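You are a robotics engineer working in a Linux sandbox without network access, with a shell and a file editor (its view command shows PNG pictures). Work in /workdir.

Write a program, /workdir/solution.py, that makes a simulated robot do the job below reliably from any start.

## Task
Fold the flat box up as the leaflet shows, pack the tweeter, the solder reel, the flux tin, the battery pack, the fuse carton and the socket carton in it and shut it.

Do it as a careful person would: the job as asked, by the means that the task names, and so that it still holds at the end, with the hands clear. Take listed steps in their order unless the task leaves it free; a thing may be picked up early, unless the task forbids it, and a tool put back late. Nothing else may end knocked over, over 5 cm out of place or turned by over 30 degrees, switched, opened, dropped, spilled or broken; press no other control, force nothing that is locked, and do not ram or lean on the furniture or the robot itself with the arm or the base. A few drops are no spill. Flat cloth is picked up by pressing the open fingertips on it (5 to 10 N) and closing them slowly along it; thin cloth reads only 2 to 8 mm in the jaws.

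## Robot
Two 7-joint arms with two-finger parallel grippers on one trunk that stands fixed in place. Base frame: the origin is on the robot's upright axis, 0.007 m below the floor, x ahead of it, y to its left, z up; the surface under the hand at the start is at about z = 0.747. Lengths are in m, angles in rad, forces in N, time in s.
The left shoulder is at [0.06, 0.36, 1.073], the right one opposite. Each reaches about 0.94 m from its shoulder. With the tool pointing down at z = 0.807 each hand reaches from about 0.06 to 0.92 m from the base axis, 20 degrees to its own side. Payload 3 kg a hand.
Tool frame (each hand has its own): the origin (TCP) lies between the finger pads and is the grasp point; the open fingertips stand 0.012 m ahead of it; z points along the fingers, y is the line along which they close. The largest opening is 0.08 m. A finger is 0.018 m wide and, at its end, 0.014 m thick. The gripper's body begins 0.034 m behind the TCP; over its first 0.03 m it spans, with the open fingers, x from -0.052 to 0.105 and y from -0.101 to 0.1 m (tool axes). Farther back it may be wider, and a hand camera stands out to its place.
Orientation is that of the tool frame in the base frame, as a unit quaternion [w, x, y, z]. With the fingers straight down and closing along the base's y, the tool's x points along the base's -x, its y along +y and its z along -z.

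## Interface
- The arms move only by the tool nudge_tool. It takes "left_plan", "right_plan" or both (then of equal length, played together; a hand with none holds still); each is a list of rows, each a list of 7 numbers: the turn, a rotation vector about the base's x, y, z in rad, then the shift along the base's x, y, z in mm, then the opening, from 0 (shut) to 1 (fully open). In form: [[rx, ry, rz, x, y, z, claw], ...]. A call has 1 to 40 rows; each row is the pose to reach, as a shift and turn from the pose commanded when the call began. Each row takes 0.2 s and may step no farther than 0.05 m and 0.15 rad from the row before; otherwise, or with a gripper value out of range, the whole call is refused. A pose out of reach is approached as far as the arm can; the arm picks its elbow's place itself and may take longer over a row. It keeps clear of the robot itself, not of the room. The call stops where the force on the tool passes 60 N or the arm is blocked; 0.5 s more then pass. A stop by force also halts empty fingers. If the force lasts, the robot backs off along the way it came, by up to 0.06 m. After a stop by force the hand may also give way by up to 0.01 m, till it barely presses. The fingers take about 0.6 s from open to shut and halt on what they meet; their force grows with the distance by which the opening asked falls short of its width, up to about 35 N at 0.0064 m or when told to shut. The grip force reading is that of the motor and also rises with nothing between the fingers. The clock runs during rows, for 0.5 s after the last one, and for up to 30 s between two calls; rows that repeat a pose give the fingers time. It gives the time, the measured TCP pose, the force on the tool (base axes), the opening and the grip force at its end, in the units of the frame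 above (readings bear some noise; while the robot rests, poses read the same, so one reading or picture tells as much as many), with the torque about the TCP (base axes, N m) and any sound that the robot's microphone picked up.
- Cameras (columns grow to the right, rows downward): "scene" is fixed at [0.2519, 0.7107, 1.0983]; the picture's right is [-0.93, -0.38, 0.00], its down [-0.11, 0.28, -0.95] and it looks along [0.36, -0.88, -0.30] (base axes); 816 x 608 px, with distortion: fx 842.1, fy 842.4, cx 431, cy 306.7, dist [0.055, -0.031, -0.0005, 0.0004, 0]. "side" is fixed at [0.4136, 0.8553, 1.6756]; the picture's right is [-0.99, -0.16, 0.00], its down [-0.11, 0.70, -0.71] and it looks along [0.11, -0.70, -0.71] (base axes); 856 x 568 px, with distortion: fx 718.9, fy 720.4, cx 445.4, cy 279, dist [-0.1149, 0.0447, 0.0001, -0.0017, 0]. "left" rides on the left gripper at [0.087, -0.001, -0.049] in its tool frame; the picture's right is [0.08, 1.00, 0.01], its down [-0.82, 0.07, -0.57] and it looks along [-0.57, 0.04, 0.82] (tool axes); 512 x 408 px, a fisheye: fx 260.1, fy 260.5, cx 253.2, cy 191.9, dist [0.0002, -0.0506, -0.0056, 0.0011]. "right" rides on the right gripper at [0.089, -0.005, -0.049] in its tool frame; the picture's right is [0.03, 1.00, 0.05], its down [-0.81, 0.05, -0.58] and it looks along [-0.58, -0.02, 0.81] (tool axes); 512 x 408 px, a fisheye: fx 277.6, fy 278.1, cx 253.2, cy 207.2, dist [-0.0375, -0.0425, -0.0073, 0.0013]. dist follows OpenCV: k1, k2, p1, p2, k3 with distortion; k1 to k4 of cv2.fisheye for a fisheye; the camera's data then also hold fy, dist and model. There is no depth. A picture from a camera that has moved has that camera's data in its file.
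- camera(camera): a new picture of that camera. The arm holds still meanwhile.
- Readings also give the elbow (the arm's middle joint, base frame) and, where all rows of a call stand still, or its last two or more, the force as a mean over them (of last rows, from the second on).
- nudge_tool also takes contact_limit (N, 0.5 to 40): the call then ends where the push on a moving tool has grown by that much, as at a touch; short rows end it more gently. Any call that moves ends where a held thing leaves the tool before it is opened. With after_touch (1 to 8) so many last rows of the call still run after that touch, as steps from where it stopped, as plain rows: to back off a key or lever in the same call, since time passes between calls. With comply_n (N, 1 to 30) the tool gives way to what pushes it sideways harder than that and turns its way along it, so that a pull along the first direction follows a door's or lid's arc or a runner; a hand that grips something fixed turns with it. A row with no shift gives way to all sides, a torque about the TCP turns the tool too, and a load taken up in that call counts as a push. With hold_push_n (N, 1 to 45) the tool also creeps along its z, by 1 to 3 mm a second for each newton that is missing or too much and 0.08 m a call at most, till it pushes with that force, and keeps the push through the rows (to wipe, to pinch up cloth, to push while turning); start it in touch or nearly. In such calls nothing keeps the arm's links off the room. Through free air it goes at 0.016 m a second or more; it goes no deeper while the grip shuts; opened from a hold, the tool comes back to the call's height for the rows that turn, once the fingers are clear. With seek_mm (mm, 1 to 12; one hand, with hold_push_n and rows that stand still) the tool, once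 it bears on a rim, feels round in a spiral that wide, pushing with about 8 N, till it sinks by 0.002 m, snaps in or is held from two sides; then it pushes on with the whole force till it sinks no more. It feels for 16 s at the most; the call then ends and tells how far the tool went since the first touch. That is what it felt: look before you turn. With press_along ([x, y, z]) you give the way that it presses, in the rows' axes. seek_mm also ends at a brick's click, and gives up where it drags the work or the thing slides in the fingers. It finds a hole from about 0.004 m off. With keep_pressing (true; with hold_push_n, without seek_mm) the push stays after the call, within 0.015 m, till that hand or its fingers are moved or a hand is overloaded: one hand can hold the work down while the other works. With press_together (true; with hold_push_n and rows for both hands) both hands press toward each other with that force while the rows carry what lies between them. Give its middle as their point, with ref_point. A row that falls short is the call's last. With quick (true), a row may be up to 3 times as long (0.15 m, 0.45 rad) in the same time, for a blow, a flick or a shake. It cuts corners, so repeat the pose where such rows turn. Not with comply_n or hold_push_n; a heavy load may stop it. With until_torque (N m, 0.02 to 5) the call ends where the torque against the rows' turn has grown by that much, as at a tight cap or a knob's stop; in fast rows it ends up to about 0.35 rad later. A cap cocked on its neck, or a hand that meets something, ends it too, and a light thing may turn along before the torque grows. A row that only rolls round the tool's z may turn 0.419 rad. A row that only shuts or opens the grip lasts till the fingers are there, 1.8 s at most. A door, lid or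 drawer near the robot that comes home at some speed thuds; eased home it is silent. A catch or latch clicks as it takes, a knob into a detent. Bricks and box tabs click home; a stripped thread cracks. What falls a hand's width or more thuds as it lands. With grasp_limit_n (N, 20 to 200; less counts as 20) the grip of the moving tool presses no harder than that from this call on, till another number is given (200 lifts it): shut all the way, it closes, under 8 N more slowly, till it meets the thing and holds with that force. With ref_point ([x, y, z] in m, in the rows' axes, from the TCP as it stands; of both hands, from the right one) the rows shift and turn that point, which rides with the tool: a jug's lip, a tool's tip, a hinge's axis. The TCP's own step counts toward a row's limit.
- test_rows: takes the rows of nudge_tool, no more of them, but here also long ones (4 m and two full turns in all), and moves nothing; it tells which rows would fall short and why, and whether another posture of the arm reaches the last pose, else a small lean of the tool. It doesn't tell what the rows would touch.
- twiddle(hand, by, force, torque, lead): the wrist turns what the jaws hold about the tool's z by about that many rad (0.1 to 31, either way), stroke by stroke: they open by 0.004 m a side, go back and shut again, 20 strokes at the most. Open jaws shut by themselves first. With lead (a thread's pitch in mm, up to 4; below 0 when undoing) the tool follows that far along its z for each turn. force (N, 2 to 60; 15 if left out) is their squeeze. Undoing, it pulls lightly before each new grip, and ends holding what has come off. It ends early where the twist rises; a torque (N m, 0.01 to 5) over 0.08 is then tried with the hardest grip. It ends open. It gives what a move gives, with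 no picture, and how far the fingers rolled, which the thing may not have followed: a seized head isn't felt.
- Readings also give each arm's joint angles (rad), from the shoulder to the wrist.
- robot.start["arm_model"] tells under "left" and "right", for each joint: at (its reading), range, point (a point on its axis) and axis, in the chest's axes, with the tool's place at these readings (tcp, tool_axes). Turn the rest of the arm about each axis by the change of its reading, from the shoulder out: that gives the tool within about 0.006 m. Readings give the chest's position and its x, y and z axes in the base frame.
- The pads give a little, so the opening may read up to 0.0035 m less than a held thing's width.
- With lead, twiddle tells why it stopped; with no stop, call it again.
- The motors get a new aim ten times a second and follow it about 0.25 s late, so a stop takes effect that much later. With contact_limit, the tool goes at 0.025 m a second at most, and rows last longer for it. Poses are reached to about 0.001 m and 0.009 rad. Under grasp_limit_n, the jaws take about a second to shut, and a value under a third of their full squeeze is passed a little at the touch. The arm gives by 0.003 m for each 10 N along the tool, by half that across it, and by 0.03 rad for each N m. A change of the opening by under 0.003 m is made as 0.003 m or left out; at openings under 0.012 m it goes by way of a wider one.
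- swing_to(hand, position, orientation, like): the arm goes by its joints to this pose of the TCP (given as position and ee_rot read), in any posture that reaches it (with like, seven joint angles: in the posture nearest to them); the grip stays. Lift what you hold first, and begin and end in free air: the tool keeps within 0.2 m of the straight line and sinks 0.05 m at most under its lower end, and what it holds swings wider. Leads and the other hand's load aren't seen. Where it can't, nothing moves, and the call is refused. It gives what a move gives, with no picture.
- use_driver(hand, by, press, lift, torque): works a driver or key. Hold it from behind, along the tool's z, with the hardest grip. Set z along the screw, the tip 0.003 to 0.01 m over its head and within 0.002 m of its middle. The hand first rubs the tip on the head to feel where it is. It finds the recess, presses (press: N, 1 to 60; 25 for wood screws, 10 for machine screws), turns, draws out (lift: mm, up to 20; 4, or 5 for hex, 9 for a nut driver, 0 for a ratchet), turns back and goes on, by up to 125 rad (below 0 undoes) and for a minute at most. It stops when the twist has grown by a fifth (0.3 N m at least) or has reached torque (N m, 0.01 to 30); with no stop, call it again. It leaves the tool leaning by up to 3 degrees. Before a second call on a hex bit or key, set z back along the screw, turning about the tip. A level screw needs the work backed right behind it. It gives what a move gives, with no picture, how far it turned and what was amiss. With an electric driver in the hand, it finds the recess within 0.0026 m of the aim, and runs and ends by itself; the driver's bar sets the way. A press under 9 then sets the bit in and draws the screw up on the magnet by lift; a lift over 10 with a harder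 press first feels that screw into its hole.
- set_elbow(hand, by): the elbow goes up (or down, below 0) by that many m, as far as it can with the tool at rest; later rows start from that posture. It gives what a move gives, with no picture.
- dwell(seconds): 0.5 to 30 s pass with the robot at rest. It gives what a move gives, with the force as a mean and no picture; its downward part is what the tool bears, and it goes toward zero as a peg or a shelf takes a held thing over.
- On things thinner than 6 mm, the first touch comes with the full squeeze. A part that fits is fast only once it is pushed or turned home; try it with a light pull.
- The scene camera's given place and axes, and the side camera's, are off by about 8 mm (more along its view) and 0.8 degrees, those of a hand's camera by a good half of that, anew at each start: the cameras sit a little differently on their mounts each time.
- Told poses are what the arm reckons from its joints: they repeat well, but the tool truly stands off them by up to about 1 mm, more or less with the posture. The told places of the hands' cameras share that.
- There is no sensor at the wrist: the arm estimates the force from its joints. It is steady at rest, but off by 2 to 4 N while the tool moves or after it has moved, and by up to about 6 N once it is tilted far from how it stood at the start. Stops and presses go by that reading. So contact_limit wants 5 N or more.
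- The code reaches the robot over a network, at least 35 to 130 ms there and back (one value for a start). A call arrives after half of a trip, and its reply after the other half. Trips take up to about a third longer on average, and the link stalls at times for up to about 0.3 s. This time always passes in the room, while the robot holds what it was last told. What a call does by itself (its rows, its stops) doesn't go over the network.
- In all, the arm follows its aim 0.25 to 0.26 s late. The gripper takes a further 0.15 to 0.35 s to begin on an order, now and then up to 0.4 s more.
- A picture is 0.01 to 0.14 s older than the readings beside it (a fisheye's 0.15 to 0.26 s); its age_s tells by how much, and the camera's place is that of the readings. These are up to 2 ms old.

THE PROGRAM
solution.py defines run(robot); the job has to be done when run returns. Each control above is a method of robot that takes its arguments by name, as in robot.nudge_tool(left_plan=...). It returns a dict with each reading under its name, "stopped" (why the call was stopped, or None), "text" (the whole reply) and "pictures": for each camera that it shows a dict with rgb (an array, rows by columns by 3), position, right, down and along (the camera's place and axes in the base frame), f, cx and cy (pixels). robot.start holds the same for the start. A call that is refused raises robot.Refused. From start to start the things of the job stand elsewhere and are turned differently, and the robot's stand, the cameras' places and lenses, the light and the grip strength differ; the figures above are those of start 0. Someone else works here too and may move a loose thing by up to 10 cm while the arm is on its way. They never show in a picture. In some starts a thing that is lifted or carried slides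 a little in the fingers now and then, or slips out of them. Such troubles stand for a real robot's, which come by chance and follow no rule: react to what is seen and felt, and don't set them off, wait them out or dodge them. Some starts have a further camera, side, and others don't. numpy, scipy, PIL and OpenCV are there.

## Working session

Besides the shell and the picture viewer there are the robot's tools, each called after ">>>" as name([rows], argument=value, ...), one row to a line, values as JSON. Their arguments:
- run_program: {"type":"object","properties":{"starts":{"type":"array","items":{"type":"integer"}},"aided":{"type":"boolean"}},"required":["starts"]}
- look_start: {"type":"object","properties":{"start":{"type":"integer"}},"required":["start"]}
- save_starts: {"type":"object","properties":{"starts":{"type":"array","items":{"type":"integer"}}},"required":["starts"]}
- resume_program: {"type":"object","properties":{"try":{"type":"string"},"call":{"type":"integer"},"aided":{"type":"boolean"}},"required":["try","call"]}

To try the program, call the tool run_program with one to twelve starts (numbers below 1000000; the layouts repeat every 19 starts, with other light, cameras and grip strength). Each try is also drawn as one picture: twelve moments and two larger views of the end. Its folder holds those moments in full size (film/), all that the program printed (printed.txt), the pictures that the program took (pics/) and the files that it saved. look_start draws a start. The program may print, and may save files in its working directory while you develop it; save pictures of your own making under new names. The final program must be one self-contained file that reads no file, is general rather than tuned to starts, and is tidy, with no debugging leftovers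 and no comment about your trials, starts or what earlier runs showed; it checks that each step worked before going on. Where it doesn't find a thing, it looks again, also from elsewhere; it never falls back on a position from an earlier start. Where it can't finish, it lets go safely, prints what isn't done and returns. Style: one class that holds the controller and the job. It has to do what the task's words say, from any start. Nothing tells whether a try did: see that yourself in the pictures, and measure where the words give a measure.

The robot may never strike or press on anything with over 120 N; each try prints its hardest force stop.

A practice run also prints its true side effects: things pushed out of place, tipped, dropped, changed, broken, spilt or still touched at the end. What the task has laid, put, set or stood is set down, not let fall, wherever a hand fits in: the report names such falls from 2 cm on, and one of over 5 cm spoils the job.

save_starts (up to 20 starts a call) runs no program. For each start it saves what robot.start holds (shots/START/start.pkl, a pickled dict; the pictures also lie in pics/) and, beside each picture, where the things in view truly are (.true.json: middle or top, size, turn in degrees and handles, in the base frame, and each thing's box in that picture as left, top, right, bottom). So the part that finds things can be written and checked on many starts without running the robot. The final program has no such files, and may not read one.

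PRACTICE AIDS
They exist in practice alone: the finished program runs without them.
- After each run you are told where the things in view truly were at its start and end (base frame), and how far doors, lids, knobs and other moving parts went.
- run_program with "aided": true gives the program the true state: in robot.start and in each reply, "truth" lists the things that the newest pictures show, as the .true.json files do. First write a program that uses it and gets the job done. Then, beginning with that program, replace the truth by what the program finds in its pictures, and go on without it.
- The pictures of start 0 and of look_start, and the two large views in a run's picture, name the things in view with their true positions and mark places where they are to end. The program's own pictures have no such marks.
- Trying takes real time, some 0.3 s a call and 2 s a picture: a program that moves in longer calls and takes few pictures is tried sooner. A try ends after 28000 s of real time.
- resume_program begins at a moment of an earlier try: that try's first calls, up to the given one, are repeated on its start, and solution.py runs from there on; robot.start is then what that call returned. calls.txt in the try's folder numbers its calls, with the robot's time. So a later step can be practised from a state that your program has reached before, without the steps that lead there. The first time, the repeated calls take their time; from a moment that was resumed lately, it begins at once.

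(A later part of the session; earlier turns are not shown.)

```bash
cd /workdir/dev; sed -n 480,996p job.py
```

```text
        if not min(size) - 8 < self.measured(hand)[2] < width + 6:
            raise RuntimeError(f'the {name} was missed')
        return fit

    def close_gently(self, hand, width):
        """Closes the jaws to less than a millimetre under a carton's true width; beyond that they would crush it.

        They only move by whole millimetres, so each try starts from an opening whose fraction quick orders have changed.
        """
        pose, widest = self.aim[hand], width + 4.5
        for _ in range(250):
            with suppress(RuntimeError):
                self.move({hand: [opened(raised(pose, 1.5), widest + 11), opened(pose, widest + 4)] * 10}, grasp_limit_n=200)
            self.wait(.7)
            gap = self.measured(hand)[2]
            gap -= np.floor(gap - widest + .6)
            self.move({hand: [opened(pose, gap)] * 3 + [opened(raised(pose, 3), gap)] * 2})
            force = self.reply[hand + '_gripper_force']
            if force > .75:
                return
            widest = min(widest, gap + force / 2)
            if widest < 15:
                break
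        raise RuntimeError('the carton was missed')

    def carry(self, hand, name, goal):
        """Takes the held part just over what lies between and sets it down, or back where it was if the goal is taken."""
        obstacles = self.obstacles(name)
        obstacles[obstacles[:, 2] >= self.box[2] + TALL, 2] = self.box[2] + 70
        for end in (opened(goal, self.aim[hand][2]), self.aim[hand]):
            way = [blend(self.aim[hand], end, share) for share in np.linspace(0, 1, int(np.linalg.norm(end[0] - self.aim[hand][0]) / 25) + 2)]
            distances = apart(obstacles, np.array([[tip] for tip, _, _ in way]))
            levels = np.max(obstacles[:, 2] - .5 * np.maximum(distances - 55, 0), axis=1, initial=self.box[2] + 12) + 23
            way = [raised(pose, level - pose[0][2]) for pose, level in zip(way, levels)]
            try:
                self.move({hand: way[:1]}, 15)
                self.move({hand: way[1:]})
                self.lower({hand: end})
                break
            except RuntimeError as stop:
                print(f'Carrying the {name}: {stop}')
                if 'left the tool' in str(stop) or np.linalg.norm(self.aim[hand][0] - end[0]) < 10:
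                    break
                self.balked.append(end)
        self.parts[name] = np.r_[self.aim[hand][0][:2], self.box[2], 180], ROUGH_SIZE
        free = opened(self.aim[hand], self.measured(hand)[2] + 12)
        self.move({hand: [free] * 3 + [raised(free, 25)]}, 7, grasp_limit_n=200)
        self.move({hand: [raised(free, 90)]}, 20)

    def clear_away(self, name):
        def harmless():
            return name in self.parts and not self.in_the_way(self.parts[name][0][:3], 34)

        if not harmless():
            hand = self.sight(name)
            if not harmless():
                self.take(hand, name)
                self.set_aside(hand, name)
                self.sight(name)
        return harmless()

    def obstacles(self, but):
        """Points on top of all that stands on the bench, but for one part."""
        return np.concatenate([(CELLS + np.multiply.outer(self.box[2] + self.heights, Z))[self.heights > 0],
                               to_base(self.box, folded(self.angles)[0] + CARD / 2 * Z),
                               *[rim_of(*part) for name, part in self.parts.items() if name != but]])

    # ------------------------------------------------------------ making room

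    def clutter(self, frame, low, high):
        return within(low, frame, CELLS[self.heights > 0], 10).sum() + 5 * within(high, frame, CELLS[self.heights >= TALL], 1).sum()

    def work_place(self):
        """The frame in which both arms reach all round the blank: square to the bench, near its front edge.

        The depths on offer keep the near panels' edges well off the bench's edge, on which a fingertip would catch.
        """
        def frame(depth, y):
            edge = self.bench[0] - (y - self.bench[1]) * sind(self.bench[3]) / cosd(self.bench[3])
            return np.array([edge + depth, y, self.box[2], self.box[3] + (self.bench[3] - self.box[3] + 90) % 180 - 90])

        def cost(place):
            reach = from_shoulder('right', to_base(place, [[-175, 0, 0], [-165, 214, 0]]))[0].max()
            return (abs(place[0] - 520) + abs(place[1] - (30 if self.fore == 'left' else -80)) + 4 * max(reach - 772, 0)
                    + self.clutter(place, *FOLDING_ZONES))

        return min((frame(depth, y) for depth in (190, 175, 160, 112, 100, 88) for y in range(-150, 111, 10)), key=cost)

    def in_the_way(self, points, margin):
        zones = MOVING_ZONES if self.off_station() else FOLDING_ZONES[0]
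        swept = [within(zones, frame, points, margin) for frame in np.linspace(self.box, self.station, 12)]
        return within(FOLDING_ZONES[0], self.station, points, margin) | np.any(swept, axis=0)

    def off_station(self):
        return (abs(self.box - self.station) > [25, 40, 9, 9]).any()

    def make_room(self):
        """Moves the loose parts out of the way. If a hand has met something, it first looks whether they have been moved."""
        self.inspect()
        if self.hindered:
            self.sight_all()
        for name in self.loose:
            self.achieve(f'moving the {name} aside', self.clear_away, name)

    def set_aside(self, hand, name):
        """Sets the held part down on the nearest bare wood that is out of the way and leaves room to grip it."""
        taken = np.zeros(self.heights.shape, bool)
        cells = np.int32(np.round((self.obstacles(name) - CELLS[0, 0])[:, :2] / CELL))
        taken[tuple(np.clip(cells, 0, np.array(taken.shape) - 1).T)] = True
        reach, home = from_shoulder(hand, CELLS)
        spare = np.min([CELL * ndimage.distance_transform_edt(~taken) - 62,
                        CELL * ndimage.distance_transform_edt(self.heights < TALL) - 130,
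                        -to_frame(self.bench, CELLS)[..., 0] - 55, 760 - reach, reach - 330], axis=0)
        tip, tool, _ = self.aim[hand]
        cost = apart(CELLS, tip) - 30 * np.minimum(spare, 0) + 1e4 * self.in_the_way(CELLS, 44)
        cost += sum(500 * (apart(CELLS, other[0]) < 60) for other in self.balked)
        best = np.unravel_index(cost.argmin(), cost.shape)
        pitch = np.degrees(np.arcsin(tool[2, 0]))
        self.carry(hand, name, (CELLS[best] + tip[2] * Z, turn(Z, home[best]) @ facing(0, -pitch), 0))

    def slide_box(self):
        """Slides the box to its station: by the front wall once that stands, before that between a finger at each end."""
        def beside(off, up=0):
            return {hand: pusher(0, finger=np.sign(y))(abs(y) + off, up + max(1, .6 + 9 * abs(sind(sways[hand]))), NARROW, 4, sways[hand])
                    for hand, y in ends.items()}

        self.make_room()
        self.inspect()
        if (abs(self.box - self.station) < [8, 15, 9, 3]).all():
            return True
        if self.clicks:
            hold = {self.fore: on_front_wall()}
            self.grip_front_wall()
        else:
            ends = {self.fore: -177, self.aft: 319}
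            sways = {hand: np.interp(from_shoulder(hand, to_base(self.box, y * Y))[0], (280, 400, 700), (16, 0, -10)) for hand, y in ends.items()}
            hold = beside(-2.5)
            self.come_down(beside(8, 4))
            self.work({hand: [beside(8)[hand], hold[hand]] for hand in HANDS}, 4)
        frames = np.linspace(self.box, self.station, 21)
        try:
            self.move({hand: [pose_to_base(frame, pose) for frame in frames] for hand, pose in hold.items()}, 10)
            self.box = frames[-1]
        finally:
            if self.aft in hold:
                self.part_hands(unit(self.aim[self.fore][0] - self.aim[self.aft][0]), 15, -15)
        self.rise()

    def move_back(self):
        """Moves the packed box to where a hand has room to lean toward the robot."""
        self.station = min((self.station + [by, 0, 0, 0] for by in (0, *range(20, 130, 10))),
                           key=lambda place: abs(place[0] - 560) + self.clutter(place, *SHUTTING_ZONES))
        return self.slide_box()

    # ------------------------------------------------------------ folding

    def pin(self, hand, pose, force=20):
        """Holds the box down, with fingertips that touch it in this pose."""
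        self.come_down({hand: raised(pose, 5)})
        unloaded = self.reply[hand + '_contact_force'][2]
        self.work({hand: [raised(pose, -9)]}, 4)
        missing = force + unloaded - self.reply[hand + '_contact_force'][2]
        if missing > 3:
            self.work({hand: [raised(pose, -9 - min(missing / 1.7, 8))]}, 4)

    def crease(self, spans, fold, *arguments):
        """Makes a fold, till its creases are seen to rest within these spans."""
        self.inspect()
        made, self.made = self.made, False
        if made and all(low < self.angles[name] < high for name, (low, high) in spans.items()):
            self.at_hand = {}
            return True
        self.keep_station()
        self.at_hand = spans
        fold(*arguments)
        self.made = True

    def keep_station(self):
        self.make_room()
        self.inspect()
        if self.off_station():
            self.achieve('moving the box within reach', self.slide_box)

    def raise_edge(self, hand, pose, crease, length, top=48, tilt=3):
        """Walks a flat panel's edge up the back of a finger, and swings the panel up by it.

        Short panels need a firm push, which is gauged by how far the arm flexes.
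        """
        edge, flex = crease + length, np.clip(280 / length, 3, 5.5)
        bite = 2 * flex
        self.come_down({hand: pose(edge + 8, 4, NARROW)})
        self.work({hand: [pose(edge + 8, -1, NARROW, 4, 0), pose(edge - 6, -1, NARROW, 4, 0), pose(edge - 6, 2, NARROW, 0, 0)]}, 4)
        for _ in range(3 if length < 50 else 2):
            self.work({hand: [pose(edge - bite + abs(twist) / 10, 2, NARROW, sway=sway + tilt, twist=twist) for sway, twist in WALK]})
            bite += np.clip(2 * (flex - apart(self.measured(hand)[0], self.aim[hand][0])), 0, flex / 2)
        arc = [pose(crease + length * cosd(angle) - np.interp(angle, (20, 48), (bite, 7.5)),
                    max(2, length * sind(angle) - 6 - length / 45), NARROW, sway=0)
               for angle in (0, 14, *range(20, top, 10), top)]
        self.work({hand: arc}, max(3, length / 14))

    def side_pusher(self, hand, y, stagger=0, swivel=0):
        """The left hand takes the near side and the right hand the far one; they lean apart, for their wrists to pass."""
        mirror, s = (1 if each == 'left' else -1 for each in (self.fore, hand))
        return pusher(mirror * (swivel - 90 * s), (y - mirror * s * stagger) * Y, mirror, -13)

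    def fold_side(self, s, y, crease, length):
        """Folds up a side wall or a wing with one hand, while the other holds the blank down across from it."""
        hand, other = HANDS[::s]
        push, hold = self.side_pusher(hand, y, 28), self.side_pusher(other, y, 48, 20)(52, CARD + 1, lean=2.5)
        ready = {each: [self.side_pusher(each, y, 70)(135 - gap / 2, 90, gap)] for each, gap in ((hand, NARROW), (other, WIDE))}
        self.work(ready)
        for each in HANDS:
            self.tuck_elbow(each)
        self.pin(other, hold, 28)
        self.raise_edge(hand, push, crease, length, tilt=-3)
        self.spread(hand)
        self.work({hand: [push(crease + 33, length - 14, NARROW)] * 3}, 8)
        self.work({hand: [push(crease + 35, 55, NARROW)] + ready[hand], other: [raised(hold, 55)] + ready[other]}, 20)

    def set_sides(self):
        """Bends both side walls far over, so that they spring back upright."""
        push = {hand: self.side_pusher(hand, 0) for hand in HANDS}
        self.come_down({hand: pose(139, 25, NARROW) for hand, pose in push.items()})
        self.work({hand: [pose(120, 26, NARROW), pose(88, 26)] for hand, pose in push.items()}, 5)
        self.work({hand: [pose(*on_face(96.5, 36, angle), lean=-6) for angle in (135, 144, 153)] for hand, pose in push.items()}, 5)
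        self.wait(4)
        self.work({hand: [pose(76, 52, lean=-6), pose(90, 95)] for hand, pose in push.items()}, 10)

    def pin_floor(self, force=20):
        self.pin(self.aft, (np.array([0, 60, CARD + 2]), facing(90, 0, 14), WIDE), force)

    def pin_front_wall(self, x):
        self.pin(self.fore, (np.array([x, -78, 50]), facing(-90, 0, -14), WIDE))

    def grip_front_wall(self):
        self.come_down({self.fore: opened(on_front_wall(), 30)})
        self.work({self.fore: [on_front_wall()] * 4}, grasp_limit_n=25)
        if not 5 < self.measured(self.fore)[2] < 14:
            raise RuntimeError('the front wall was missed')

    def fold_ear(self, name, top):
        """Swings an ear in with the shut fingers, far enough that it springs back square."""
        s, end, _ = np.sign(CREASES[name][0])
        hand = self.fore if end < 0 else self.aft
        hinge = np.array([s * (98.5 - 1.5 * end), end * 78.4, 24])

        def pose(angle, off=0):
            along, behind = np.array([-s * sind(angle), end * cosd(angle), 0]), np.array([s * cosd(angle), end * sind(angle), 0])
            off += 4.5 + 11 * abs(cosd(angle)) + 6 * abs(sind(angle))
            return hinge + 42 * along + off * behind, facing(90 * end, 0, 10 * end), 0

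        self.keep_station()
        if end < 0:
            self.pin_floor()
        else:
            self.pin_front_wall(-20 * s)
        self.come_down({hand: pose(0, 8)})
        self.work({hand: [pose(angle) for angle in np.linspace(0, top, 11)]}, 12)
        self.wait(4)
        self.work({hand: [pose(angle) for angle in np.linspace(top, 70, 5)] + [raised(pose(70), 60)]}, 20)
        self.rise()
        view, = self.look_from({hand: pose_to_base(self.box, ((60 * s, 100 * end, 135), facing(90 * end, 0, 10 * end), WIDE))})
        self.angles[name] = ear_angle(view, self.box, self.angles, name)
        return self.angles[name] > top / 2

    def lock_front(self):
        """The front wall is locked once both of its tabs have clicked, and it is felt to stand after it was let go."""
        if self.clicks > 1:
            self.angles, self.at_hand = {**self.angles, **dict.fromkeys(LATCHED, 89.0)}, {}
            self.inspect()
            self.grip_front_wall()
            self.rise()
            return True
        self.inspect()
        if self.at_hand and not self.clicks:
            self.unfold_front()
        self.keep_station()
        self.fold_front()

    def unfold_front(self):
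        """Lays a front wall that has sprung back flat again, for a fresh start."""
        self.pin_floor()
        way = [(np.array([0, y, z]), facing(0), WIDE) for y, z in ((-88, 42), (-155, 38), (-180, 25), (-195, 12), (-200, 1))]
        self.come_down({self.fore: way[0]})
        self.work({self.fore: way}, 5)
        self.wait(4)
        self.rise()
        self.angles.update(front=0.0, top=0.0, inner=0.0)
        self.clicks, self.at_hand = 0, {}

    def fold_front(self):
        """Raises the front wall and rolls the inner wall over the ears."""
        push = pusher(0, finger=-1)
        self.pin_floor(25)
        self.at_hand = LATCHED
        self.raise_edge(self.fore, push, 81.5, 95.5, 68)
        for out, z, lean in ((79, 86, 0), (63, 84, 0), (53, 75, 0), (52, 66, -4), (48, 57, -8), (46, 49, -10), (47, 40, -8)):
            self.work({self.fore: [push(out, z, lean=lean)] * 3}, 6)
        self.work({self.aft: [((0, 60, 20), facing(90, 0, 14), WIDE), ((0, 200, 100), facing(90), WIDE)]}, 15)
        for out, z, lean in ((52, 34, -5), (50, 20, 0), (54, 9, 0), (58, 5, 0)):
            self.squeeze([push(out - FINGER, z, 84.5 - out, lean)])
        for _ in range(ATTEMPTS):
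            self.press_tabs()
            if self.clicks > 1:
                break
        free = np.array([0, -78, 13]), facing(0, -15), WIDE
        self.squeeze([free] * 3 + [raised(free, 25)])
        self.rise()

    def press_tabs(self):
        """Squeezes the double wall shut, in several bites if its tabs drag, and presses them home with the palm.

        Firm jaws hold the tabs over their slots; jaws that only just touch let them slide all the way in.
        """
        def palm(z, gap):
            return (0, -78, z), facing(0, -15), gap

        low = (0, -78, 6.5), facing(0), 0
        for _ in range(12):
            self.squeeze([low] * 6)
            thickness = self.measured(self.fore)[2]
            self.squeeze([opened(low, thickness + 4)] * 3)
            if thickness < 10:
                break
        for gap in (0, thickness):
            self.squeeze([palm(10, thickness + 4)] * 3)
            self.squeeze([palm(9, gap)] * 6, 20)
            for z in (3, -2, -5, -7, -9):
                if self.reply[self.fore + '_contact_force'][2] < 39:
                    self.squeeze([palm(z, gap)], 20)
        self.squeeze([palm(11, 13), opened(low, 13)])

    def squeeze(self, way, force=200):
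        """Moves the fore hand slowly about the double wall, whose giving way reads as a lost grip."""
        for _ in range(3):
            try:
                return self.work({self.fore: way}, 4, grasp_limit_n=force)
            except RuntimeError as stop:
                if 'left the tool' not in str(stop):
                    raise

    def fold_back(self):
        """Raises the back wall. The box is tilted for a moment, for a finger to get under the flat lid's end."""
        arc = [at_lid_end(slope, 192.5, 31 - slope / 8) for slope in range(27, 118, 9)]
        self.grip_front_wall()
        self.come_down({self.aft: pushing(330, 57, 18, -100)})
        self.work({self.fore: [on_front_wall(tilt) for tilt in range(0, 15, 2)]})
        self.work({self.aft: [pushing(295, 57, 18, -100)]}, 10)
        self.work({self.fore: [on_front_wall(tilt) for tilt in range(14, -1, -2)] + [raised(on_front_wall(), -4)]})
        self.work({self.aft: arc}, 12)
        self.work({self.aft: arc[:1:-1] + [raised(arc[2], 100)]}, 20)
        self.rise()

    def lay_out_lid(self):
        """Lays the lid on the bench again, for its wings and flap."""
        push = pusher(0, -45 * X)
        arc = [push(radius * cosd(angle) - 25.5, CARD + radius * sind(angle)) for angle, radius in (
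            (80, 212), (65, 208), (50, 200), (35, 192), (20, 190), (8, 190), (2, 190))]
        self.work({self.aft: [push(10, 255)]})
        self.pin_front_wall(0)
        self.work({self.aft: arc}, 20)
        self.work({self.aft: [push(164.5, 1)]}, 4)
        self.wait(4)
        self.work({self.aft: arc[-2:2:-1]}, 20)
        self.rise()

    def fold_flap(self):
        """Bends the lid's flap far over, so that it springs back square."""
        push, hold = pusher(0, -35 * X), (np.array([-10, 150, CARD + 2]), facing(-90, 0, -12), WIDE)
        self.work({self.aft: [push(327, 120, NARROW)]})
        self.tuck_elbow(self.aft)
        self.pin(self.fore, hold)
        self.raise_edge(self.aft, push, 279.6, 39.4)
        self.spread(self.aft)
        arc = [push(*on_face(279.6, 31, angle)) for angle in (70, 90, 110, 125, 140, 150)]
        self.work({self.aft: [push(292, 22), *arc]}, 4)
        self.work({self.fore: [raised(hold, 20), ((-10, 120, 90), *hold[1:]), ((0, -40, 90), *hold[1:])]}, 15)
        self.work({self.aft: [push(*on_face(279.6, 31, 164))]}, 3)
        self.wait(4)
        self.work({self.aft: arc[::-1] + [push(305, 80)]}, 8)

    # ------------------------------------------------------------ packing and shutting

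    def stowed(self, name):
        """Whether a part was last seen on the box's floor, clear of the other parts and of the slots yet to be filled."""
        places = {part: to_frame(self.box, place[:3])[:2] for part, (place, _) in self.parts.items()}
        inside = {part: place for part, place in places.items() if (abs(place) < [85, 66]).all()}
        return name in inside and all(np.linalg.norm(inside[name] - inside.get(other, SLOTS[other][:2])) > (33 if other in inside else 43)
                                      for other in PARTS if other != name)

    def stow(self, name):
        hand = self.sight(name)
        if self.stowed(name):
            return True
        self.made = True
        if self.take(hand, name):
            x, y, heading = SLOTS[name]
            z = self.aim[hand][0][2] - self.box[2] + CARD
            self.carry(hand, name, pose_to_base(self.box, ((x, y, z), facing(heading), 0)))
        else:
            self.set_aside(hand, name)

    def pack(self):
        """Packs the parts that are not seen in the box."""
        view, self.made = self.close_up(self.fore, to_base(self.box, 20 * X)), False
        missing = [name for name in PARTS if not (self.stowed(name) and self.refit(view, name, 55) and self.stowed(name))]
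        for name in missing:
            self.inspect()
            self.achieve(f'packing the {name}', self.stow, name)
        self.loose = ()
        return not self.made

    def shut(self):
        """Lowers the lid, with its wings and then its flap tucked in, till it lies level and hides the parts' colours."""
        self.inspect()
        view, = self.look_from({self.fore: pose_to_base(self.box, ((0, -20, 245), facing(-60), WIDE))})
        floor = to_base(self.box, lattice(np.arange(-80, 81, 4), np.arange(0, 61, 4), [18])[:, :, 0])
        if np.mean(np.ptp(np.nan_to_num(colours(view, floor)), axis=2) > .15) > .02:
            self.keep_station()
            self.tuck_wings()
        elif self.angles['back'] + self.angles['lid'] > 172 and self.lid_height < 52:
            return True
        else:
            self.work({self.fore: [pushing(-160, 160, -20)]})
            self.work({self.aft: [raised(on_top(64), 80)]})
        self.tuck_flap()

    def tuck_wings(self):
        """Stands the lid up and swings it forward with both wings held in, till they lie between the side walls."""
        def both(*bends):
            return {self.fore: [at_near_wing(85, *bend) for bend in bends], self.aft: [astride_far_wing(85, *bend) for bend in bends]}

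        arc = [at_lid_end(slope, 154.6, 17 - slope / 24) for slope in range(0, 118, 9)]
        self.grip_front_wall()
        self.come_down({self.aft: pushing(300, 10, 18, -100)})
        self.work({self.fore: [raised(on_front_wall(), -4)]})
        self.work({self.aft: arc}, 12)
        self.angles, self.at_hand = {**self.angles, 'back': 50, 'lid': 25}, SHUT
        self.wait(4)
        self.work({self.aft: arc[:4:-1]}, 20)
        self.work({self.aft: [at_lid_end(slope, 154.6, 30) for slope in range(45, 82, 9)] + [astride_far_wing(122, 62, 27)]}, 12)
        free = opened(on_front_wall(), 30)
        self.work({self.fore: [free] * 4 + [raised(free, 50), ((0, -150, 110), facing(-90), WIDE)]}, 20, grasp_limit_n=200)
        self.tuck_elbow(self.fore)
        self.work({self.fore: [((150, -100, 120), facing(-100, 15), WIDE), at_near_wing(128, 66, 29)],
                   self.aft: [astride_far_wing(122, 62, 27), astride_far_wing(122, 66, 29)]})
        bends = list(np.linspace((92, 41), (90, 64), 9))
        try:
            self.work(both((66, 29)), 4)
            self.work(both((76, 34), (92, 38)), 8)
            while bends and self.load() < 12:
                self.work(both(bends.pop(0)), 4)
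        finally:
            self.part_hands(axes_of(self.box)[:, 0], 45, -17)
        if bends:
            self.free_wings(bends)
        self.work({self.aft: [on_top(66, 122), on_top(79, 122)]}, 5, contact_limit=25)
        self.wait(4)
        self.work({self.aft: [on_top(62, 122), on_top(57)]}, 8)
        self.work({self.fore: [((140, -130, 90), facing(-90), WIDE)]}, 20)

    def free_wings(self, bends):
        """A box that has slid forward leaves the wings stuck on the ears. It is pushed back while the lid makes its last bends."""
        self.work({self.fore: [((165, -125, 70), facing(-90, -5, -8), WIDE), pushing(-150, 60, -30, 40)]}, 20)
        for y in range(-130, -94, 5):
            self.work({self.fore: [pushing(y, 39, -30, 40)]})
            while bends and self.load() < 10:
                self.work({self.aft: [astride_far_wing(102, *bends.pop(0))]}, 4)
        self.work({self.fore: [pushing(-135, 60, -30, 40)]}, 10)

    def tuck_flap(self):
        """Guides the flap in behind the front wall, and presses the lid home."""
        self.work({self.aft: [on_top(64)]}, 10)
        self.work({self.fore: [pushing(-140, 135, -20)]})
        self.tuck_elbow(self.fore)
        self.work({self.fore: [pushing(-115, 70, -35), pushing(-80, 61, -35)]}, 8)
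        self.work({self.aft: [on_top(75), on_top(81)]}, 4)
        self.work({self.fore: [pushing(-59, 61, -35)]}, 4)
        self.work({self.fore: [pushing(-100, 65, -35), pushing(-215, 110, -1)]}, 20)
        for way in ([on_top(92)], [on_top(72), on_top(78, 122), on_top(91, 122)]):
            self.work({self.aft: way}, 5)
            self.wait(4)
        self.lid_height = self.measured(self.aft)[0][2] - self.box[2]
        self.rise()

    # ------------------------------------------------------------ the job

    def steps(self):
        return [('finding the box', self.survey),
                ('moving the box within reach', self.slide_box),
                ('folding the near side', self.crease, {'side+': (33, 70)}, self.fold_side, 1, 0, 96.5, 45.5),
                ('folding the far side', self.crease, {'side-': (33, 70)}, self.fold_side, -1, 0, 96.5, 45.5),
                ('setting the sides upright', self.crease, UPRIGHT, self.set_sides),
                ('folding the near front ear', self.fold_ear, 'front ear+', 138),
                ('folding the far front ear', self.fold_ear, 'front ear-', 138),
                ('locking the front wall', self.lock_front),
                ('folding the near back ear', self.fold_ear, 'back ear+', 157),
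                ('folding the far back ear', self.fold_ear, 'back ear-', 157),
                ('raising the back wall', self.crease, {'back': (25, 70), 'lid': (-10, 45)}, self.fold_back),
                ('laying out the lid', self.crease, {'back': (-10, 16), 'lid': (-6, 22)}, self.lay_out_lid),
                ('folding the near wing', self.crease, {'wing+': (40, 72)}, self.fold_side, 1, 220, 92, 38),
                ('folding the far wing', self.crease, {'wing-': (40, 72)}, self.fold_side, -1, 220, 92, 38),
                ('folding the flap', self.crease, {'flap': (62, 125)}, self.fold_flap),
                ('packing the parts', self.pack),
                ('moving the box back', self.move_back),
                ('shutting the lid', self.shut)]

    def run(self):
        steps = self.steps()
        for k, step in enumerate(steps):
            try:
                self.achieve(*step)
            except TimeoutError as failure:
                self.back_off()
                return print(f'Gave up {failure}. Not done:', ', '.join(task for task, *_ in steps[k:]))
        print('The box is folded, packed and shut.')
```

```bash
cd /workdir/dev; cat S F R; cat wrap.py; ./S 122 | cut -c1-260 | head -80
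```

```text
#!/bin/bash
# short summary of runs
for d in /workdir/runs/$1*; do echo "== $(basename $d)"; sed 's/ b\[[^]]*\] y-\?[0-9]*//; s/stopped in row [0-9]* //; s/the force on the tool //; s/changed by as much.*/touch/; s/passed its limit at//; s/(the reading.*//; s/ hand)//; s/ [0-9]*s #/ #/' $d/rep.txt | tr -d "[]'" | tr -s ' ' | tr '\n' '|' | cut -c1-1500; echo; done
#!/bin/bash
/workdir/dev/L $1 $2 $3 | sed 's/fold_front://; s/press_tabs:/p/; s/raise_edge:/re/; s/ y-\?0//; s/ fe[+-]=[0-9]*//g; s/-0\b/0/g'
#!/bin/bash
# R state:first:last[:split] ...  -> resume script that picks the state by the robot's clock
cat > /workdir/solution.py <<EOF
import sys; sys.path.insert(0,'/workdir/dev')
from wrap import *
def run(robot):
    job.ATTEMPTS=3
    st,a,b,*sp=min((x.split(':') for x in '$*'.split()),key=lambda x:abs(pickle.load(open(f'/workdir/runs/{x[0]}.pkl','rb'))['reply']['clock']-robot.start['clock']))
    j=Dev(robot,st); j.split=int(sp[0]) if sp else 0
    try: j.go(int(a),int(b))
    except (RuntimeError,TimeoutError) as e: print(e)
EOF
import sys,pickle,warnings,traceback; sys.path.insert(0,'/workdir/dev'); warnings.simplefilter('ignore')
import job
from job import *
np.set_printoptions(precision=1,suppress=True,linewidth=200)
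NAMES={'front wall':'front','wall top':'top','inner wall':'inner','back wall':'back','lid':'lid','lid flap':'flap'}
for a,b in(('side','side'),('front ear','front ear'),('back ear','back ear'),('lid wing','wing')): NAMES['right '+a]=b+'+'; NAMES['left '+a]=b+'-'
SH=lambda n:''.join(w[0] for w in n.split())+(n[-1] if n[-1] in'+-' else n[1])
class Proxy:
    def __init__(s,r,n): s.r=r; s.n=n; s.start=r.start; s.Refused=r.Refused; s.T={}; s.age={}; s.eat(r.start)
    def eat(s,x):
        for t in x.get('truth',[]): s.T[t['name']]=t; s.age[t['name']]=s.n
    def __getattr__(s,k):
        def f(**a):
            x=getattr(s.r,k)(**a); s.n+=1; s.eat(x)
            if 'clock' in x:
                s.clock=x['clock']; g=sys._getframe(1)
                while g.f_code.co_name in('move','work','wait','squeeze'): g=g.f_back
                j=getattr(s,'job',None); ex=[l for l in x['text'].split('\n') if not l.startswith(('left_','right_','chest','clock','left joints','right joints','stops so far','hardest press'))]
                if ex and k!='swing_to': print('  !',s.n,g.f_code.co_name,[e[:90] for e in ex],file=open('rep.txt','a'))
                if j is not None and j.box is not None:
                    j.reply=x; t=f'{s.n} {s.clock:.0f}s {g.f_code.co_name}:{g.f_lineno}'
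                    for h in HANDS:
                        if h+'_plan' in a or np.linalg.norm(x[h+'_contact_force'])>8: t+=f" {h[0]}{to_frame(j.box,j.measured(h)[0]).round()} f{(np.array(x[h+'_contact_force'])@axes_of(j.box)).round()} g{x[h+'_finger_gap']*1000:.0f}"
                    open('joints.txt','a').write(repr((s.n,g.f_code.co_name,[x[h+'_joint angles'] for h in HANDS],[x[h+'_elbow'] for h in HANDS]))+'\n')
                    open('log.txt','a').write(' '.join((t+' '+j.truth()).replace('. ',' ').replace('.]',']').split())+'\n')
            return x
        return f
class Dev(Job):
    def __init__(s,robot,state=None,call=None):
        n=0; robot.start.setdefault('arm_model',pickle.load(open('/workdir/shots/0/start.pkl','rb'))['arm_model'])
        if state: n=int(state.split('/')[1]); D=pickle.load(open(f'/workdir/runs/{state}.pkl','rb')); fresh='left_position' in robot.start; robot.start.update({} if fresh else D['reply'])
        super().__init__(Proxy(robot,n)); s.robot.job=s; s.shown={}
        if state:
            s.clicks=D.get('heard','').count('click'); s.__dict__.update(D); s.robot.T={**D['T'],**s.robot.T}; s.robot.clock=robot.start['clock']
            s.parts={k:(p,ROUGH_SIZE if z[0]==56 else z) for k,(p,z) in s.parts.items()}
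            s.views=[{**v,'rgb':np.float32(v['rgb']),'grey':np.float32(v['rgb']).mean(2)} for v in s.views]
            if call: s.robot.n=call; s.reply=robot.start; s.aim={h:s.measured(h) for h in HANDS}
    def true_angles(s):
        A={NAMES[n[9:]]:t['now'] for n,t in s.robot.T.items() if 'now' in t and n[9:] in NAMES}
        T,age=s.robot.T,s.robot.age; L='flat box lid'
        if age.get(L,0)>age.get('flat box back wall',0):
            b=T['flat box']; _,y,z=to_frame(np.r_[np.array(b['centre'])*1000,b['yaw']],np.array(T[L]['centre'])*1000)
            A['back']=np.degrees(np.arctan2(z,y-80.5)-np.arctan2(76.5*sind(A['lid']),45+76.5*cosd(A['lid'])))
        return A if s.fore=='left' else {k.translate({43:45,45:43}):v for k,v in A.items()}
    def truth(s):
        b=s.robot.T.get('flat box')
        if not b: return ''
        return f"b{to_frame(s.box,np.array(b['centre'])*1000).round()} y{(b['yaw']-s.box[3]+180)%360-180:.0f} "+(f"t{b['tilt']} " if b['tilt'] else '')+' '.join(f'{SH(k)}={v:.0f}' for k,v in s.true_angles().items() if abs(v-s.shown.get(k,0))>1.5 and not s.shown.update({k:v}))
    def save(s,pre=''):
        D={k:v for k,v in s.__dict__.items() if k!='robot'}; D['tangles']=s.true_angles(); D['T']=dict(s.robot.T)
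        D['views']=[{**v,'rgb':np.float16(v['rgb']),'grey':None} for v in s.views]
        D['reply']={k:v for k,v in s.reply.items() if k!='pictures'}
        pickle.dump(D,open(f'{pre}{s.robot.n}.pkl','wb'))
    def work(s,ways,*a,**k):
        if not getattr(s,'split',0): return super().work(ways,*a,**k)
        for i in range(0,max(map(len,ways.values())),s.split): super().work({h:w[i:i+s.split] or w[-1:] for h,w in ways.items()},*a,**k)
    def go(s,first=0,last=99):
        for k,(task,*a) in list(enumerate(s.steps()))[first:last]:
            try: s.achieve(task,*a)
            finally: s.report(f'#{k}')
    def inspect(s,*a,**k):
        new=not s.views
        try: return super().inspect(*a,**k)
        finally:
            if new and s.views: s.save()
    def close_up(s,hand,place):
        v=super().close_up(hand,place); s.views=[v]; s.save('c'); s.views=[]; return v
    def report(s,tag):
        A=s.true_angles(); s.__dict__.setdefault('told',{})
        print(s.robot.n,f'{s.robot.clock:.0f}s',tag,'%.2f'%agreement(s.views,s.box,s.angles),' '.join(s.truth().split()),' '.join(f'{SH(k)}={v:.0f}/{s.angles[k]:.0f}' for k,v in A.items() if abs(v-s.told.get(k,0))>2.5 and not s.told.update({k:v})),file=open('rep.txt','a'))
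        s.save()
== 122_start27
84 #0 0.00 |320 #1 1.00 |344 #2 1.00 s+=40/42|366 #3 1.00 s-=51/50|381 #4 0.99 s+=81/80 be-=-4/0 fe-=-4/0 s-=84/83|428 #5 0.00 fe+=80/82|444 #6 0.00 fe-=79/78 s-=81/83| ! 478 press_tabs heard: click, click|499 #7 0.00 fe+=90/89 in=90/89 to=89/89 s+=89/89 fr=89

== 122_start31
91 #0 0.00 |339 #1 1.00 |360 #2 1.00 s+=41/41|387 #3 1.00 s-=50/50|399 #4 1.00 fe-=-5/0 be-=-5/0 s-=84/83 s+=82/81|545 #5 0.00 fe+=80/82|562 #6 0.00 fe-=80/80 s-=81/83| ! 600 fold_front (left: the held thing left the tool; the commanded pose is now the | ! 605

== 122_start39
76 #0 0.00 |161 #1 1.00 |193 #2 1.00 s+=43/41|222 #3 1.00 s-=52/51|246 #4 0.96 s+=81/79 s-=83/82|288 #5 0.00 fe+=81/84 s+=78/79|312 #6 0.00 fe-=81/82 s-=81/82| ! 368 fold_front (left: the held thing left the tool; the commanded pose is now the | ! 370 fold_fro

== 122_start40
64 #0 0.00 |106 #1 1.00 |131 #2 1.00 s+=45/44|158 #3 1.00 s-=51/50|174 #4 0.98 fe-=-3/0 s-=83/81 be+=-6/0 be-=-4/0 fe+=-5/0 s+=83/82|188 #5 0.00 fe+=80/82 s+=80/82|205 #6 0.00 fe-=79/78| ! 242 press_tabs heard: click, click|265 #7 0.00 fe-=90/89 to=92/89 fr=89

== 122_start41
75 #0 0.00 |333 #1 1.00 |358 #2 1.00 s+=45/44|389 #3 1.00 s-=50/49|405 #4 1.00 s-=83/81 fe+=-3/0 s+=83/81 be+=-4/0|419 #5 0.00 fe+=81/84 s+=79/81|438 #6 0.00 fe-=79/82| ! 468 fold_front (left: the held thing left the tool; the commanded pose is now the | ! 475

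== 122_start44
80 #0 0.00 | ! 676 close_gently (left: the held thing left the tool; the commanded pose is now the | ! 720 look_from heard: thud|1327 #1 0.00 |

== 122_start46
83 #0 0.00 |396 #1 1.00 |420 #2 1.00 s+=42/44|443 #3 1.00 s-=53/52|458 #4 0.99 s+=81/80 s-=83/82|490 #5 0.00 fe+=80/82 s+=79/80|506 #6 0.00 fe-=80/80 s-=80/82| ! 533 fold_front (left: the held thing left the tool; the commanded pose is now the | ! 541 press_ta

== 122_start47
66 #0 0.00 |134 #1 1.00 |158 #2 1.00 s+=42/40|214 #3 1.00 s-=50/48|231 #4 0.96 be-=-6/0 fe-=-6/0 s-=85/83 s+=82/80|270 #5 0.00 fe+=81/82 s+=79/80|289 #6 0.00 fe-=80/80 s-=82/83| ! 343 press_tabs heard: click, click| ! 346 press_tabs (left: the held thing left 

== 122_start49
66 #0 0.00 |238 #1 1.00 |259 #2 1.00 s+=40/42|285 #3 1.00 s-=50/49|298 #4 1.00 s+=82/81 s-=84/82|312 #5 0.00 fe+=80/82|332 #6 0.00 fe-=79/78| ! 374 fold_front (left: the held thing left the tool; the commanded pose is now the | ! 381 press_tabs heard: click, c

== 122_start56
66 #0 0.00 |229 #1 1.00 |256 #2 1.00 s+=40/39|283 #3 1.00 s-=51/50|301 #4 0.98 s+=80/79 s-=82/81|383 #5 0.00 fe+=81/82 s+=77/79|401 #6 0.00 fe-=78/78| ! 432 fold_front (left: the held thing left the tool; the commanded pose is now the | ! 433 fold_front (left:
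```

```bash
cd /workdir/dev; cat L; cat cg.py; for r in 31 44 46; do echo == $r; python cg.py 122_start$r | cut -c1-300; done; cat ../runs/122_start31/rep.txt | cut -c1-160 | tail -22; cat ../runs/122_start31/printed.txt | cut -c1-200
```

```text
#!/bin/bash
awk -v a=$2 -v b=$3 '$1>=a&&$1<=b' /workdir/runs/$1/log.txt | grep -v "tuck_elbow\|lower:\|look_from" | cut -d' ' -f1,3- | sed 's/\[ /[/g; s/ g80//g' | cut -c1-150
import sys,glob,re,itertools
for d in sorted(glob.glob(f'/workdir/runs/{sys.argv[1]}*')):
    L=[l.split() for l in open(d+'/log.txt')]
    print(d.split('/')[-1],[(g[0][0],len(g)//3) for k,g in((k,list(g)) for k,g in itertools.groupby(L,lambda l:l[2].startswith('close_gently'))) if k])
== 31
122_start31 [('136', 25), ('227', 29), ('407', 37), ('925', 50), ('1096', 83)]
== 44
122_start44 [('127', 134), ('539', 46)]
== 46
122_start46 [('146', 74), ('856', 79), ('1108', 62), ('1306', 39), ('1449', 75), ('1708', 93)]
339 686s #1 1.00 b[1. 2. 2.] y0 
360 728s #2 1.00 b[1. 2. 2.] y0 s+=41/41
387 780s #3 1.00 b[1. 1. 2.] y-0 s-=50/50
399 803s #4 1.00 b[1. 2. 2.] y1 fe-=-5/0 be-=-5/0 s-=84/83 s+=82/81
545 1163s #5 0.00 b[0. 2. 2.] y1 fe+=80/82
562 1193s #6 0.00 b[-1. 2. 2.] y1 fe-=80/80 s-=81/83
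  ! 600 fold_front ['stopped in row 2 (left hand): the held thing left the tool; the commanded pose is now the ']
  ! 605 press_tabs ['heard: click, click']
  ! 612 press_tabs ['stopped in row 6 (left hand): the held thing left the tool; the commanded pose is now the ']
  ! 618 press_tabs ['stopped in row 2 (left hand): the force on the tool passed its limit at 60 N (the readings']
635 1320s #7 0.00 b[1. 1. 2.] y0 in=87/89 to=92/89 fr=89/89 fe+=90/89 fe-=90/89 s-=90/89 s+=90/89
656 1357s #8 0.00 b[1. 3. 2.] y0 be+=92/88
678 1394s #9 0.00 b[1. 2. 2.] y0 be-=92/90
705 1446s #10 0.90 b[2. 1. 2.] y0 li=11/11 ba=35/36
724 1483s #11 0.95 b[2. 3. 2.] y0 li=4/4 ba=2/3
751 1537s #12 0.88 b[1. 2. 2.] y-0 w+=53/52
779 1589s #13 0.90 b[1. 2. 2.] y-0 w-=54/55
806 1654s #14 0.91 b[1. 1. 2.] y0 fl=94/90 ba=5/3
  ! 1188 close_gently ['heard: crack']
1356 2976s #15 0.00 b[1. 1. 2.] y0 
1375 3011s #16 0.90 b[1. 2. 2.] y0 
1435 3134s #17 0.00 b[1. 2. 2.] y1 w-=88/83 li=90/87 w+=88/82 ba=91/90
[ 327.  -680.   739.4  180. ] [439.   30.  739.4 180. ]
Setback in locking the front wall: stopped in row 2 (left hand): the force on the tool passed its limit at 60 N (the readings are from after the stop); the commanded pose is now the measured one
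```

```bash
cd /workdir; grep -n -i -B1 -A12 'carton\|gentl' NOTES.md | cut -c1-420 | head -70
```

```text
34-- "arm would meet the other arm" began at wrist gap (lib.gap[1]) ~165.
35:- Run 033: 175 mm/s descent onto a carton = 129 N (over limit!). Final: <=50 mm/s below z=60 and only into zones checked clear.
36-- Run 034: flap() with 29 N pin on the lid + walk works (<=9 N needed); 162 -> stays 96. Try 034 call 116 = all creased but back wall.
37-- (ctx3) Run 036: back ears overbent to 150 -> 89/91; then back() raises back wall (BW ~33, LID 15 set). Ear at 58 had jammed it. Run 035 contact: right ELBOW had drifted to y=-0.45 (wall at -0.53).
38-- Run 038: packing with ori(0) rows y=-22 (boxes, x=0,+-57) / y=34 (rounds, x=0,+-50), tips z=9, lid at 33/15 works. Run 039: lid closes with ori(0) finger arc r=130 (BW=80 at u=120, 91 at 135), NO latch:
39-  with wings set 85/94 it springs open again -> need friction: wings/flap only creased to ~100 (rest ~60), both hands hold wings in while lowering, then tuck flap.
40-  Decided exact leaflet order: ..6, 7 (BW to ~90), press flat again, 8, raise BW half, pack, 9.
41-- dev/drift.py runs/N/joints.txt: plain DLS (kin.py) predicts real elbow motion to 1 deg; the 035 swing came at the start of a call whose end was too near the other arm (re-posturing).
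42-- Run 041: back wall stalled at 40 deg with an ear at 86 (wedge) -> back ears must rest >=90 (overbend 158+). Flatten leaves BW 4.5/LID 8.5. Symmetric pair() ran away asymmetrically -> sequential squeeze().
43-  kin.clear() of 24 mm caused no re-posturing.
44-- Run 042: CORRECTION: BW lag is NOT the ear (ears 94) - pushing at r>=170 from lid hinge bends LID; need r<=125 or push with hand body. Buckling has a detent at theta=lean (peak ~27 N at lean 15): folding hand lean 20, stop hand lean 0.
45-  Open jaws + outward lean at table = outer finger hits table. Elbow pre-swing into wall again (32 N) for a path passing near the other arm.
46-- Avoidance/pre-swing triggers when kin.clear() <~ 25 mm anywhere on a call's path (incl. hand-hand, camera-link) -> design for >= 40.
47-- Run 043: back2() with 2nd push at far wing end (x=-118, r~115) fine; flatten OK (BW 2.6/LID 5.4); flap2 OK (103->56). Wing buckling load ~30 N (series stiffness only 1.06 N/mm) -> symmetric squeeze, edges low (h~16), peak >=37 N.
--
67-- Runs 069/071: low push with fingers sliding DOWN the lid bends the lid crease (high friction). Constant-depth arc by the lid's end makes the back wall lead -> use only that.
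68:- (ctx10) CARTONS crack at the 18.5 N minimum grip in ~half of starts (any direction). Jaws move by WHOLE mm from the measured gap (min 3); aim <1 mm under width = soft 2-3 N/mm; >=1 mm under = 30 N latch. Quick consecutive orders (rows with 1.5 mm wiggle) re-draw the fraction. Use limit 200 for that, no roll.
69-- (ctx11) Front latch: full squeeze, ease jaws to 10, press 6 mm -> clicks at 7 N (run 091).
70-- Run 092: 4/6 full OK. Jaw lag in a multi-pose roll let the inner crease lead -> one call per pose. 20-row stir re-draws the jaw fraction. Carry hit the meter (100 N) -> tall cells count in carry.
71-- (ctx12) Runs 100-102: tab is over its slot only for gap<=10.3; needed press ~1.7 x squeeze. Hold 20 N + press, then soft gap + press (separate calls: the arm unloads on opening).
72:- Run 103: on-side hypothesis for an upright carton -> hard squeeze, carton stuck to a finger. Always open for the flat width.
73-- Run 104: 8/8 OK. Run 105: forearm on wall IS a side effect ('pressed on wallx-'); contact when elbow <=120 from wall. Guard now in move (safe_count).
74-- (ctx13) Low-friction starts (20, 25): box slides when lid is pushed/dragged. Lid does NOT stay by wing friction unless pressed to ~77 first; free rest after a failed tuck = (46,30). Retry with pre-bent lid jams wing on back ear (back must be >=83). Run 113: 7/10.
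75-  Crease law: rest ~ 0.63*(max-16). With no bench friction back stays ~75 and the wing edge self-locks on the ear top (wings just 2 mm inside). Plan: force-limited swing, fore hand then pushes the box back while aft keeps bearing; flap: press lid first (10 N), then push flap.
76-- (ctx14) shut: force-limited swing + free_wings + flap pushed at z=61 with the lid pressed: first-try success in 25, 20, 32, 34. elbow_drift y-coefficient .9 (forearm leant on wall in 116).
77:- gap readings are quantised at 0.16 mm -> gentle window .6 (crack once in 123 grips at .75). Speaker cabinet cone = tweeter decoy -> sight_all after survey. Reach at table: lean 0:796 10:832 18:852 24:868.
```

```bash
cd /workdir/dev; ./F 122_start31 1090 1200 | sed 's/ b\[.*//' | cut -c1-80 | awk 'NR<12 || NR>85'; sed -n '1180,1192p' ../runs/122_start31/calls.txt | cut -c1-400
```

```text
1093 hover:255 l[-291 -203 95] f[-1 -2 0] g55
1096 close_gently:492 l[-291 -202 6] f[0 -2 -1] g41
1097 close_gently:493
1098 close_gently:496 l[-291 -203 9] f[0 -1 -1] g37
1099 close_gently:492 l[-291 -203 6] f[0 -1 0] g41
1100 close_gently:493
1101 close_gently:496 l[-291 -203 9] f[0 -1 0] g37
1102 close_gently:492 l[-291 -203 6] f[0 -1 0] g41
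1103 close_gently:493
1104 close_gently:496 l[-291 -203 9] f[0 -1 0] g37
1105 close_gently:492 l[-291 -203 6] f[0 -2 0] g41
1180 close_gently:492 l[-291 -203 6] f[0 -1 0] g36
1181 close_gently:493
1182 close_gently:496 l[-291 -203 9] f[0 0 -1] g32
1183 close_gently:492 l[-291 -203 6] f[0 0 -1] g36
1184 close_gently:493
1185 close_gently:496 l[-291 -203 9] f[0 -1 -2] g32
1186 close_gently:492 l[-291 -203 6] f[1 -2 -2] g36
1187 close_gently:493
1188 close_gently:496 l[-291 -204 9] f[0 -2 -1] g32
1189 close_gently:492 l[-291 -203 6] f[0 -2 0] g35
1190 close_gently:493
1191 close_gently:496 l[-291 -203 9] f[0 -2 0] g31
1192 close_gently:492 l[-291 -203 6] f[0 -1 0] g35
1193 close_gently:493
1194 close_gently:496 l[-291 -203 9] f[0 -1 -1] g31
1195 close_gently:492 l[-291 -203 6] f[0 -1 1] g36
1196 close_gently:493
1197 close_gently:496 l[-291 -203 9] f[0 -1 0] g32
1198 close_gently:492 l[-291 -203 6] f[0 -2 0] g35
1199 close_gently:493
1200 close_gently:496 l[-291 -203 9] f[0 -2 0] g31
1180 2520.1 s nudge_tool
1181 2521.4 s dwell
1182 2523.2 s nudge_tool
1183 2528.3 s nudge_tool
1184 2529.5 s dwell
1185 2531.3 s nudge_tool
1186 2536.4 s nudge_tool
1187 2537.7 s dwell
1188 2539.7 s nudge_tool
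1189 2544.9 s nudge_tool
1190 2546.1 s dwell
1191 2548.1 s nudge_tool
1192 2553.2 s nudge_tool
```

```bash
cd /workdir/dev; ./F 122_start44 120 136 | sed 's/ b\[.*//' | cut -c1-80; echo ...;  ./F 122_start44 127 530 | awk 'NR%12==3{printf "%s ", $0 ~ /g[0-9]+/ ? gensub(/.* (g[0-9]+).*/,"\\1",1) : ""}'; echo; ./F 122_start44 524 545 | sed 's/ b\[.*//' | cut -c1-80; ./F 122_start44 668 725 | sed 's/ b\[.*//' | cut -c1-80 | head -30; cat ../runs/122_start44/printed.txt | cut -c1-160 | head; ls ../runs/122_start44/*.pkl | tr '\n' ' ' | sed 's/..\/runs\/122_start44\///g'
```

```text
123 hover:255 l[136 -359 95] f[-2 1 2] g50
127 close_gently:492 l[135 -359 6] f[-3 1 1] g36
128 close_gently:493
129 close_gently:496 l[136 -359 9] f[-2 1 1] g32
130 close_gently:492 l[135 -359 7] f[-2 0 0] g36
131 close_gently:493
132 close_gently:496 l[136 -359 9] f[-1 1 0] g32
133 close_gently:492 l[135 -359 6] f[-2 1 1] g36
134 close_gently:493
135 close_gently:496 l[135 -359 9] f[-2 1 1] g32
136 close_gently:492 l[135 -359 6] f[-1 0 1] g36
...
g32 g32 g32 g31 g30 g30 g30 g29 g28 g28 g28 g28 g28 g27 g27 g27 g26 g25 g25 g24 g23 g22 g22 g22 g20 g20 g19 g19 g18 g18 g16 g16 g16 g15 
524 close_gently:493
525 close_gently:496 l[135 -358 8] f[-2 1 0] g15
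526 close_gently:492 l[136 -359 6] f[-1 1 0] g19
527 close_gently:493
528 close_gently:496 l[136 -358 9] f[-2 0 0] g15
529 rise:269 l[136 -358 110] f[-2 2 0] g25 r[-50 250 250] f[0 2 1]
530 close_up:411 l[116 -362 130] f[-2 1 1] r[-50 250 250] f[0 2 1]
533 close_up:411 l[97 -366 129] f[-1 2 1] r[-50 250 250] f[-1 2 0]
536 hover:255 l[118 -308 95] f[-3 0 0] g50
539 close_gently:492 l[117 -309 6] f[-1 0 2] g37
540 close_gently:493
541 close_gently:496 l[117 -309 8] f[-1 1 0] g32
542 close_gently:492 l[117 -309 6] f[-1 1 2] g37
543 close_gently:493
544 close_gently:496 l[117 -309 9] f[-2 0 1] g33
545 close_gently:492 l[117 -309 6] f[-2 1 0] g37
668 close_gently:492 l[117 -308 6] f[-2 1 0] g33
669 close_gently:493
670 close_gently:496 l[117 -309 9] f[-2 1 -1] g29
671 close_gently:492 l[117 -309 6] f[-2 0 0] g33
672 close_gently:493
673 close_gently:496 l[117 -309 9] f[-2 1 -1] g29
674 close_gently:492 l[117 -308 6] f[-2 1 1] g33
675 close_gently:493
676 close_gently:496 l[117 -308 6] f[-2 1 1] g28
677 rise:269 l[117 -308 110] f[-2 1 0] g38 r[-50 250 250] f[0 2 1]
678 close_up:411 l[97 -310 130] f[-2 1 0] r[-50 250 250] f[-1 1 0]
681 close_up:411 l[169 -375 226] f[-2 2 0] r[-64 243 153] f[0 1 1]
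682 close_up:411 l[187 -391 250] f[-1 2 0] r[-69 242 130] f[1 1 1]
696 close_up:411 l[-72 -302 201] f[-1 2 1] r[-116 133 260] f[0 1 1]
697 close_up:411 l[-79 -302 148] f[-1 2 1] r[-67 220 252] f[0 1 2]
698 close_up:411 l[-83 -302 130] f[-2 2 0] r[-50 250 250] f[-1 1 1]
[ 286.4 -583.6  749.6  176. ] [429.3  30.  749.6 176. ]
Setback in moving the fuse carton aside: the carton was missed
Setback in moving the fuse carton aside: stopped in row 4 (left hand): the held thing left the tool; the commanded pose is now the measured one
Setback in moving the fuse carton aside: the fuse carton was not found
Setback in moving the fuse carton aside: the fuse carton was not found
Setback in moving the fuse carton aside: the fuse carton was not found
Setback in moving the fuse carton aside: the fuse carton was not found
Setback in moving the fuse carton aside: the fuse carton was not found
moving the fuse carton aside
1327.pkl 80.pkl 84.pkl c100.pkl c104.pkl c1066.pkl c1085.pkl c118.pkl c1198.pkl c1216.pkl c122.pkl c532.pkl c535.pkl c60.pkl c64.pkl c680.pkl c684.pkl c69.pkl c701.pkl c72.pkl c77.pkl c80.pkl c801.pkl c819.pkl c87.pkl c933.pkl c951.pkl 
```

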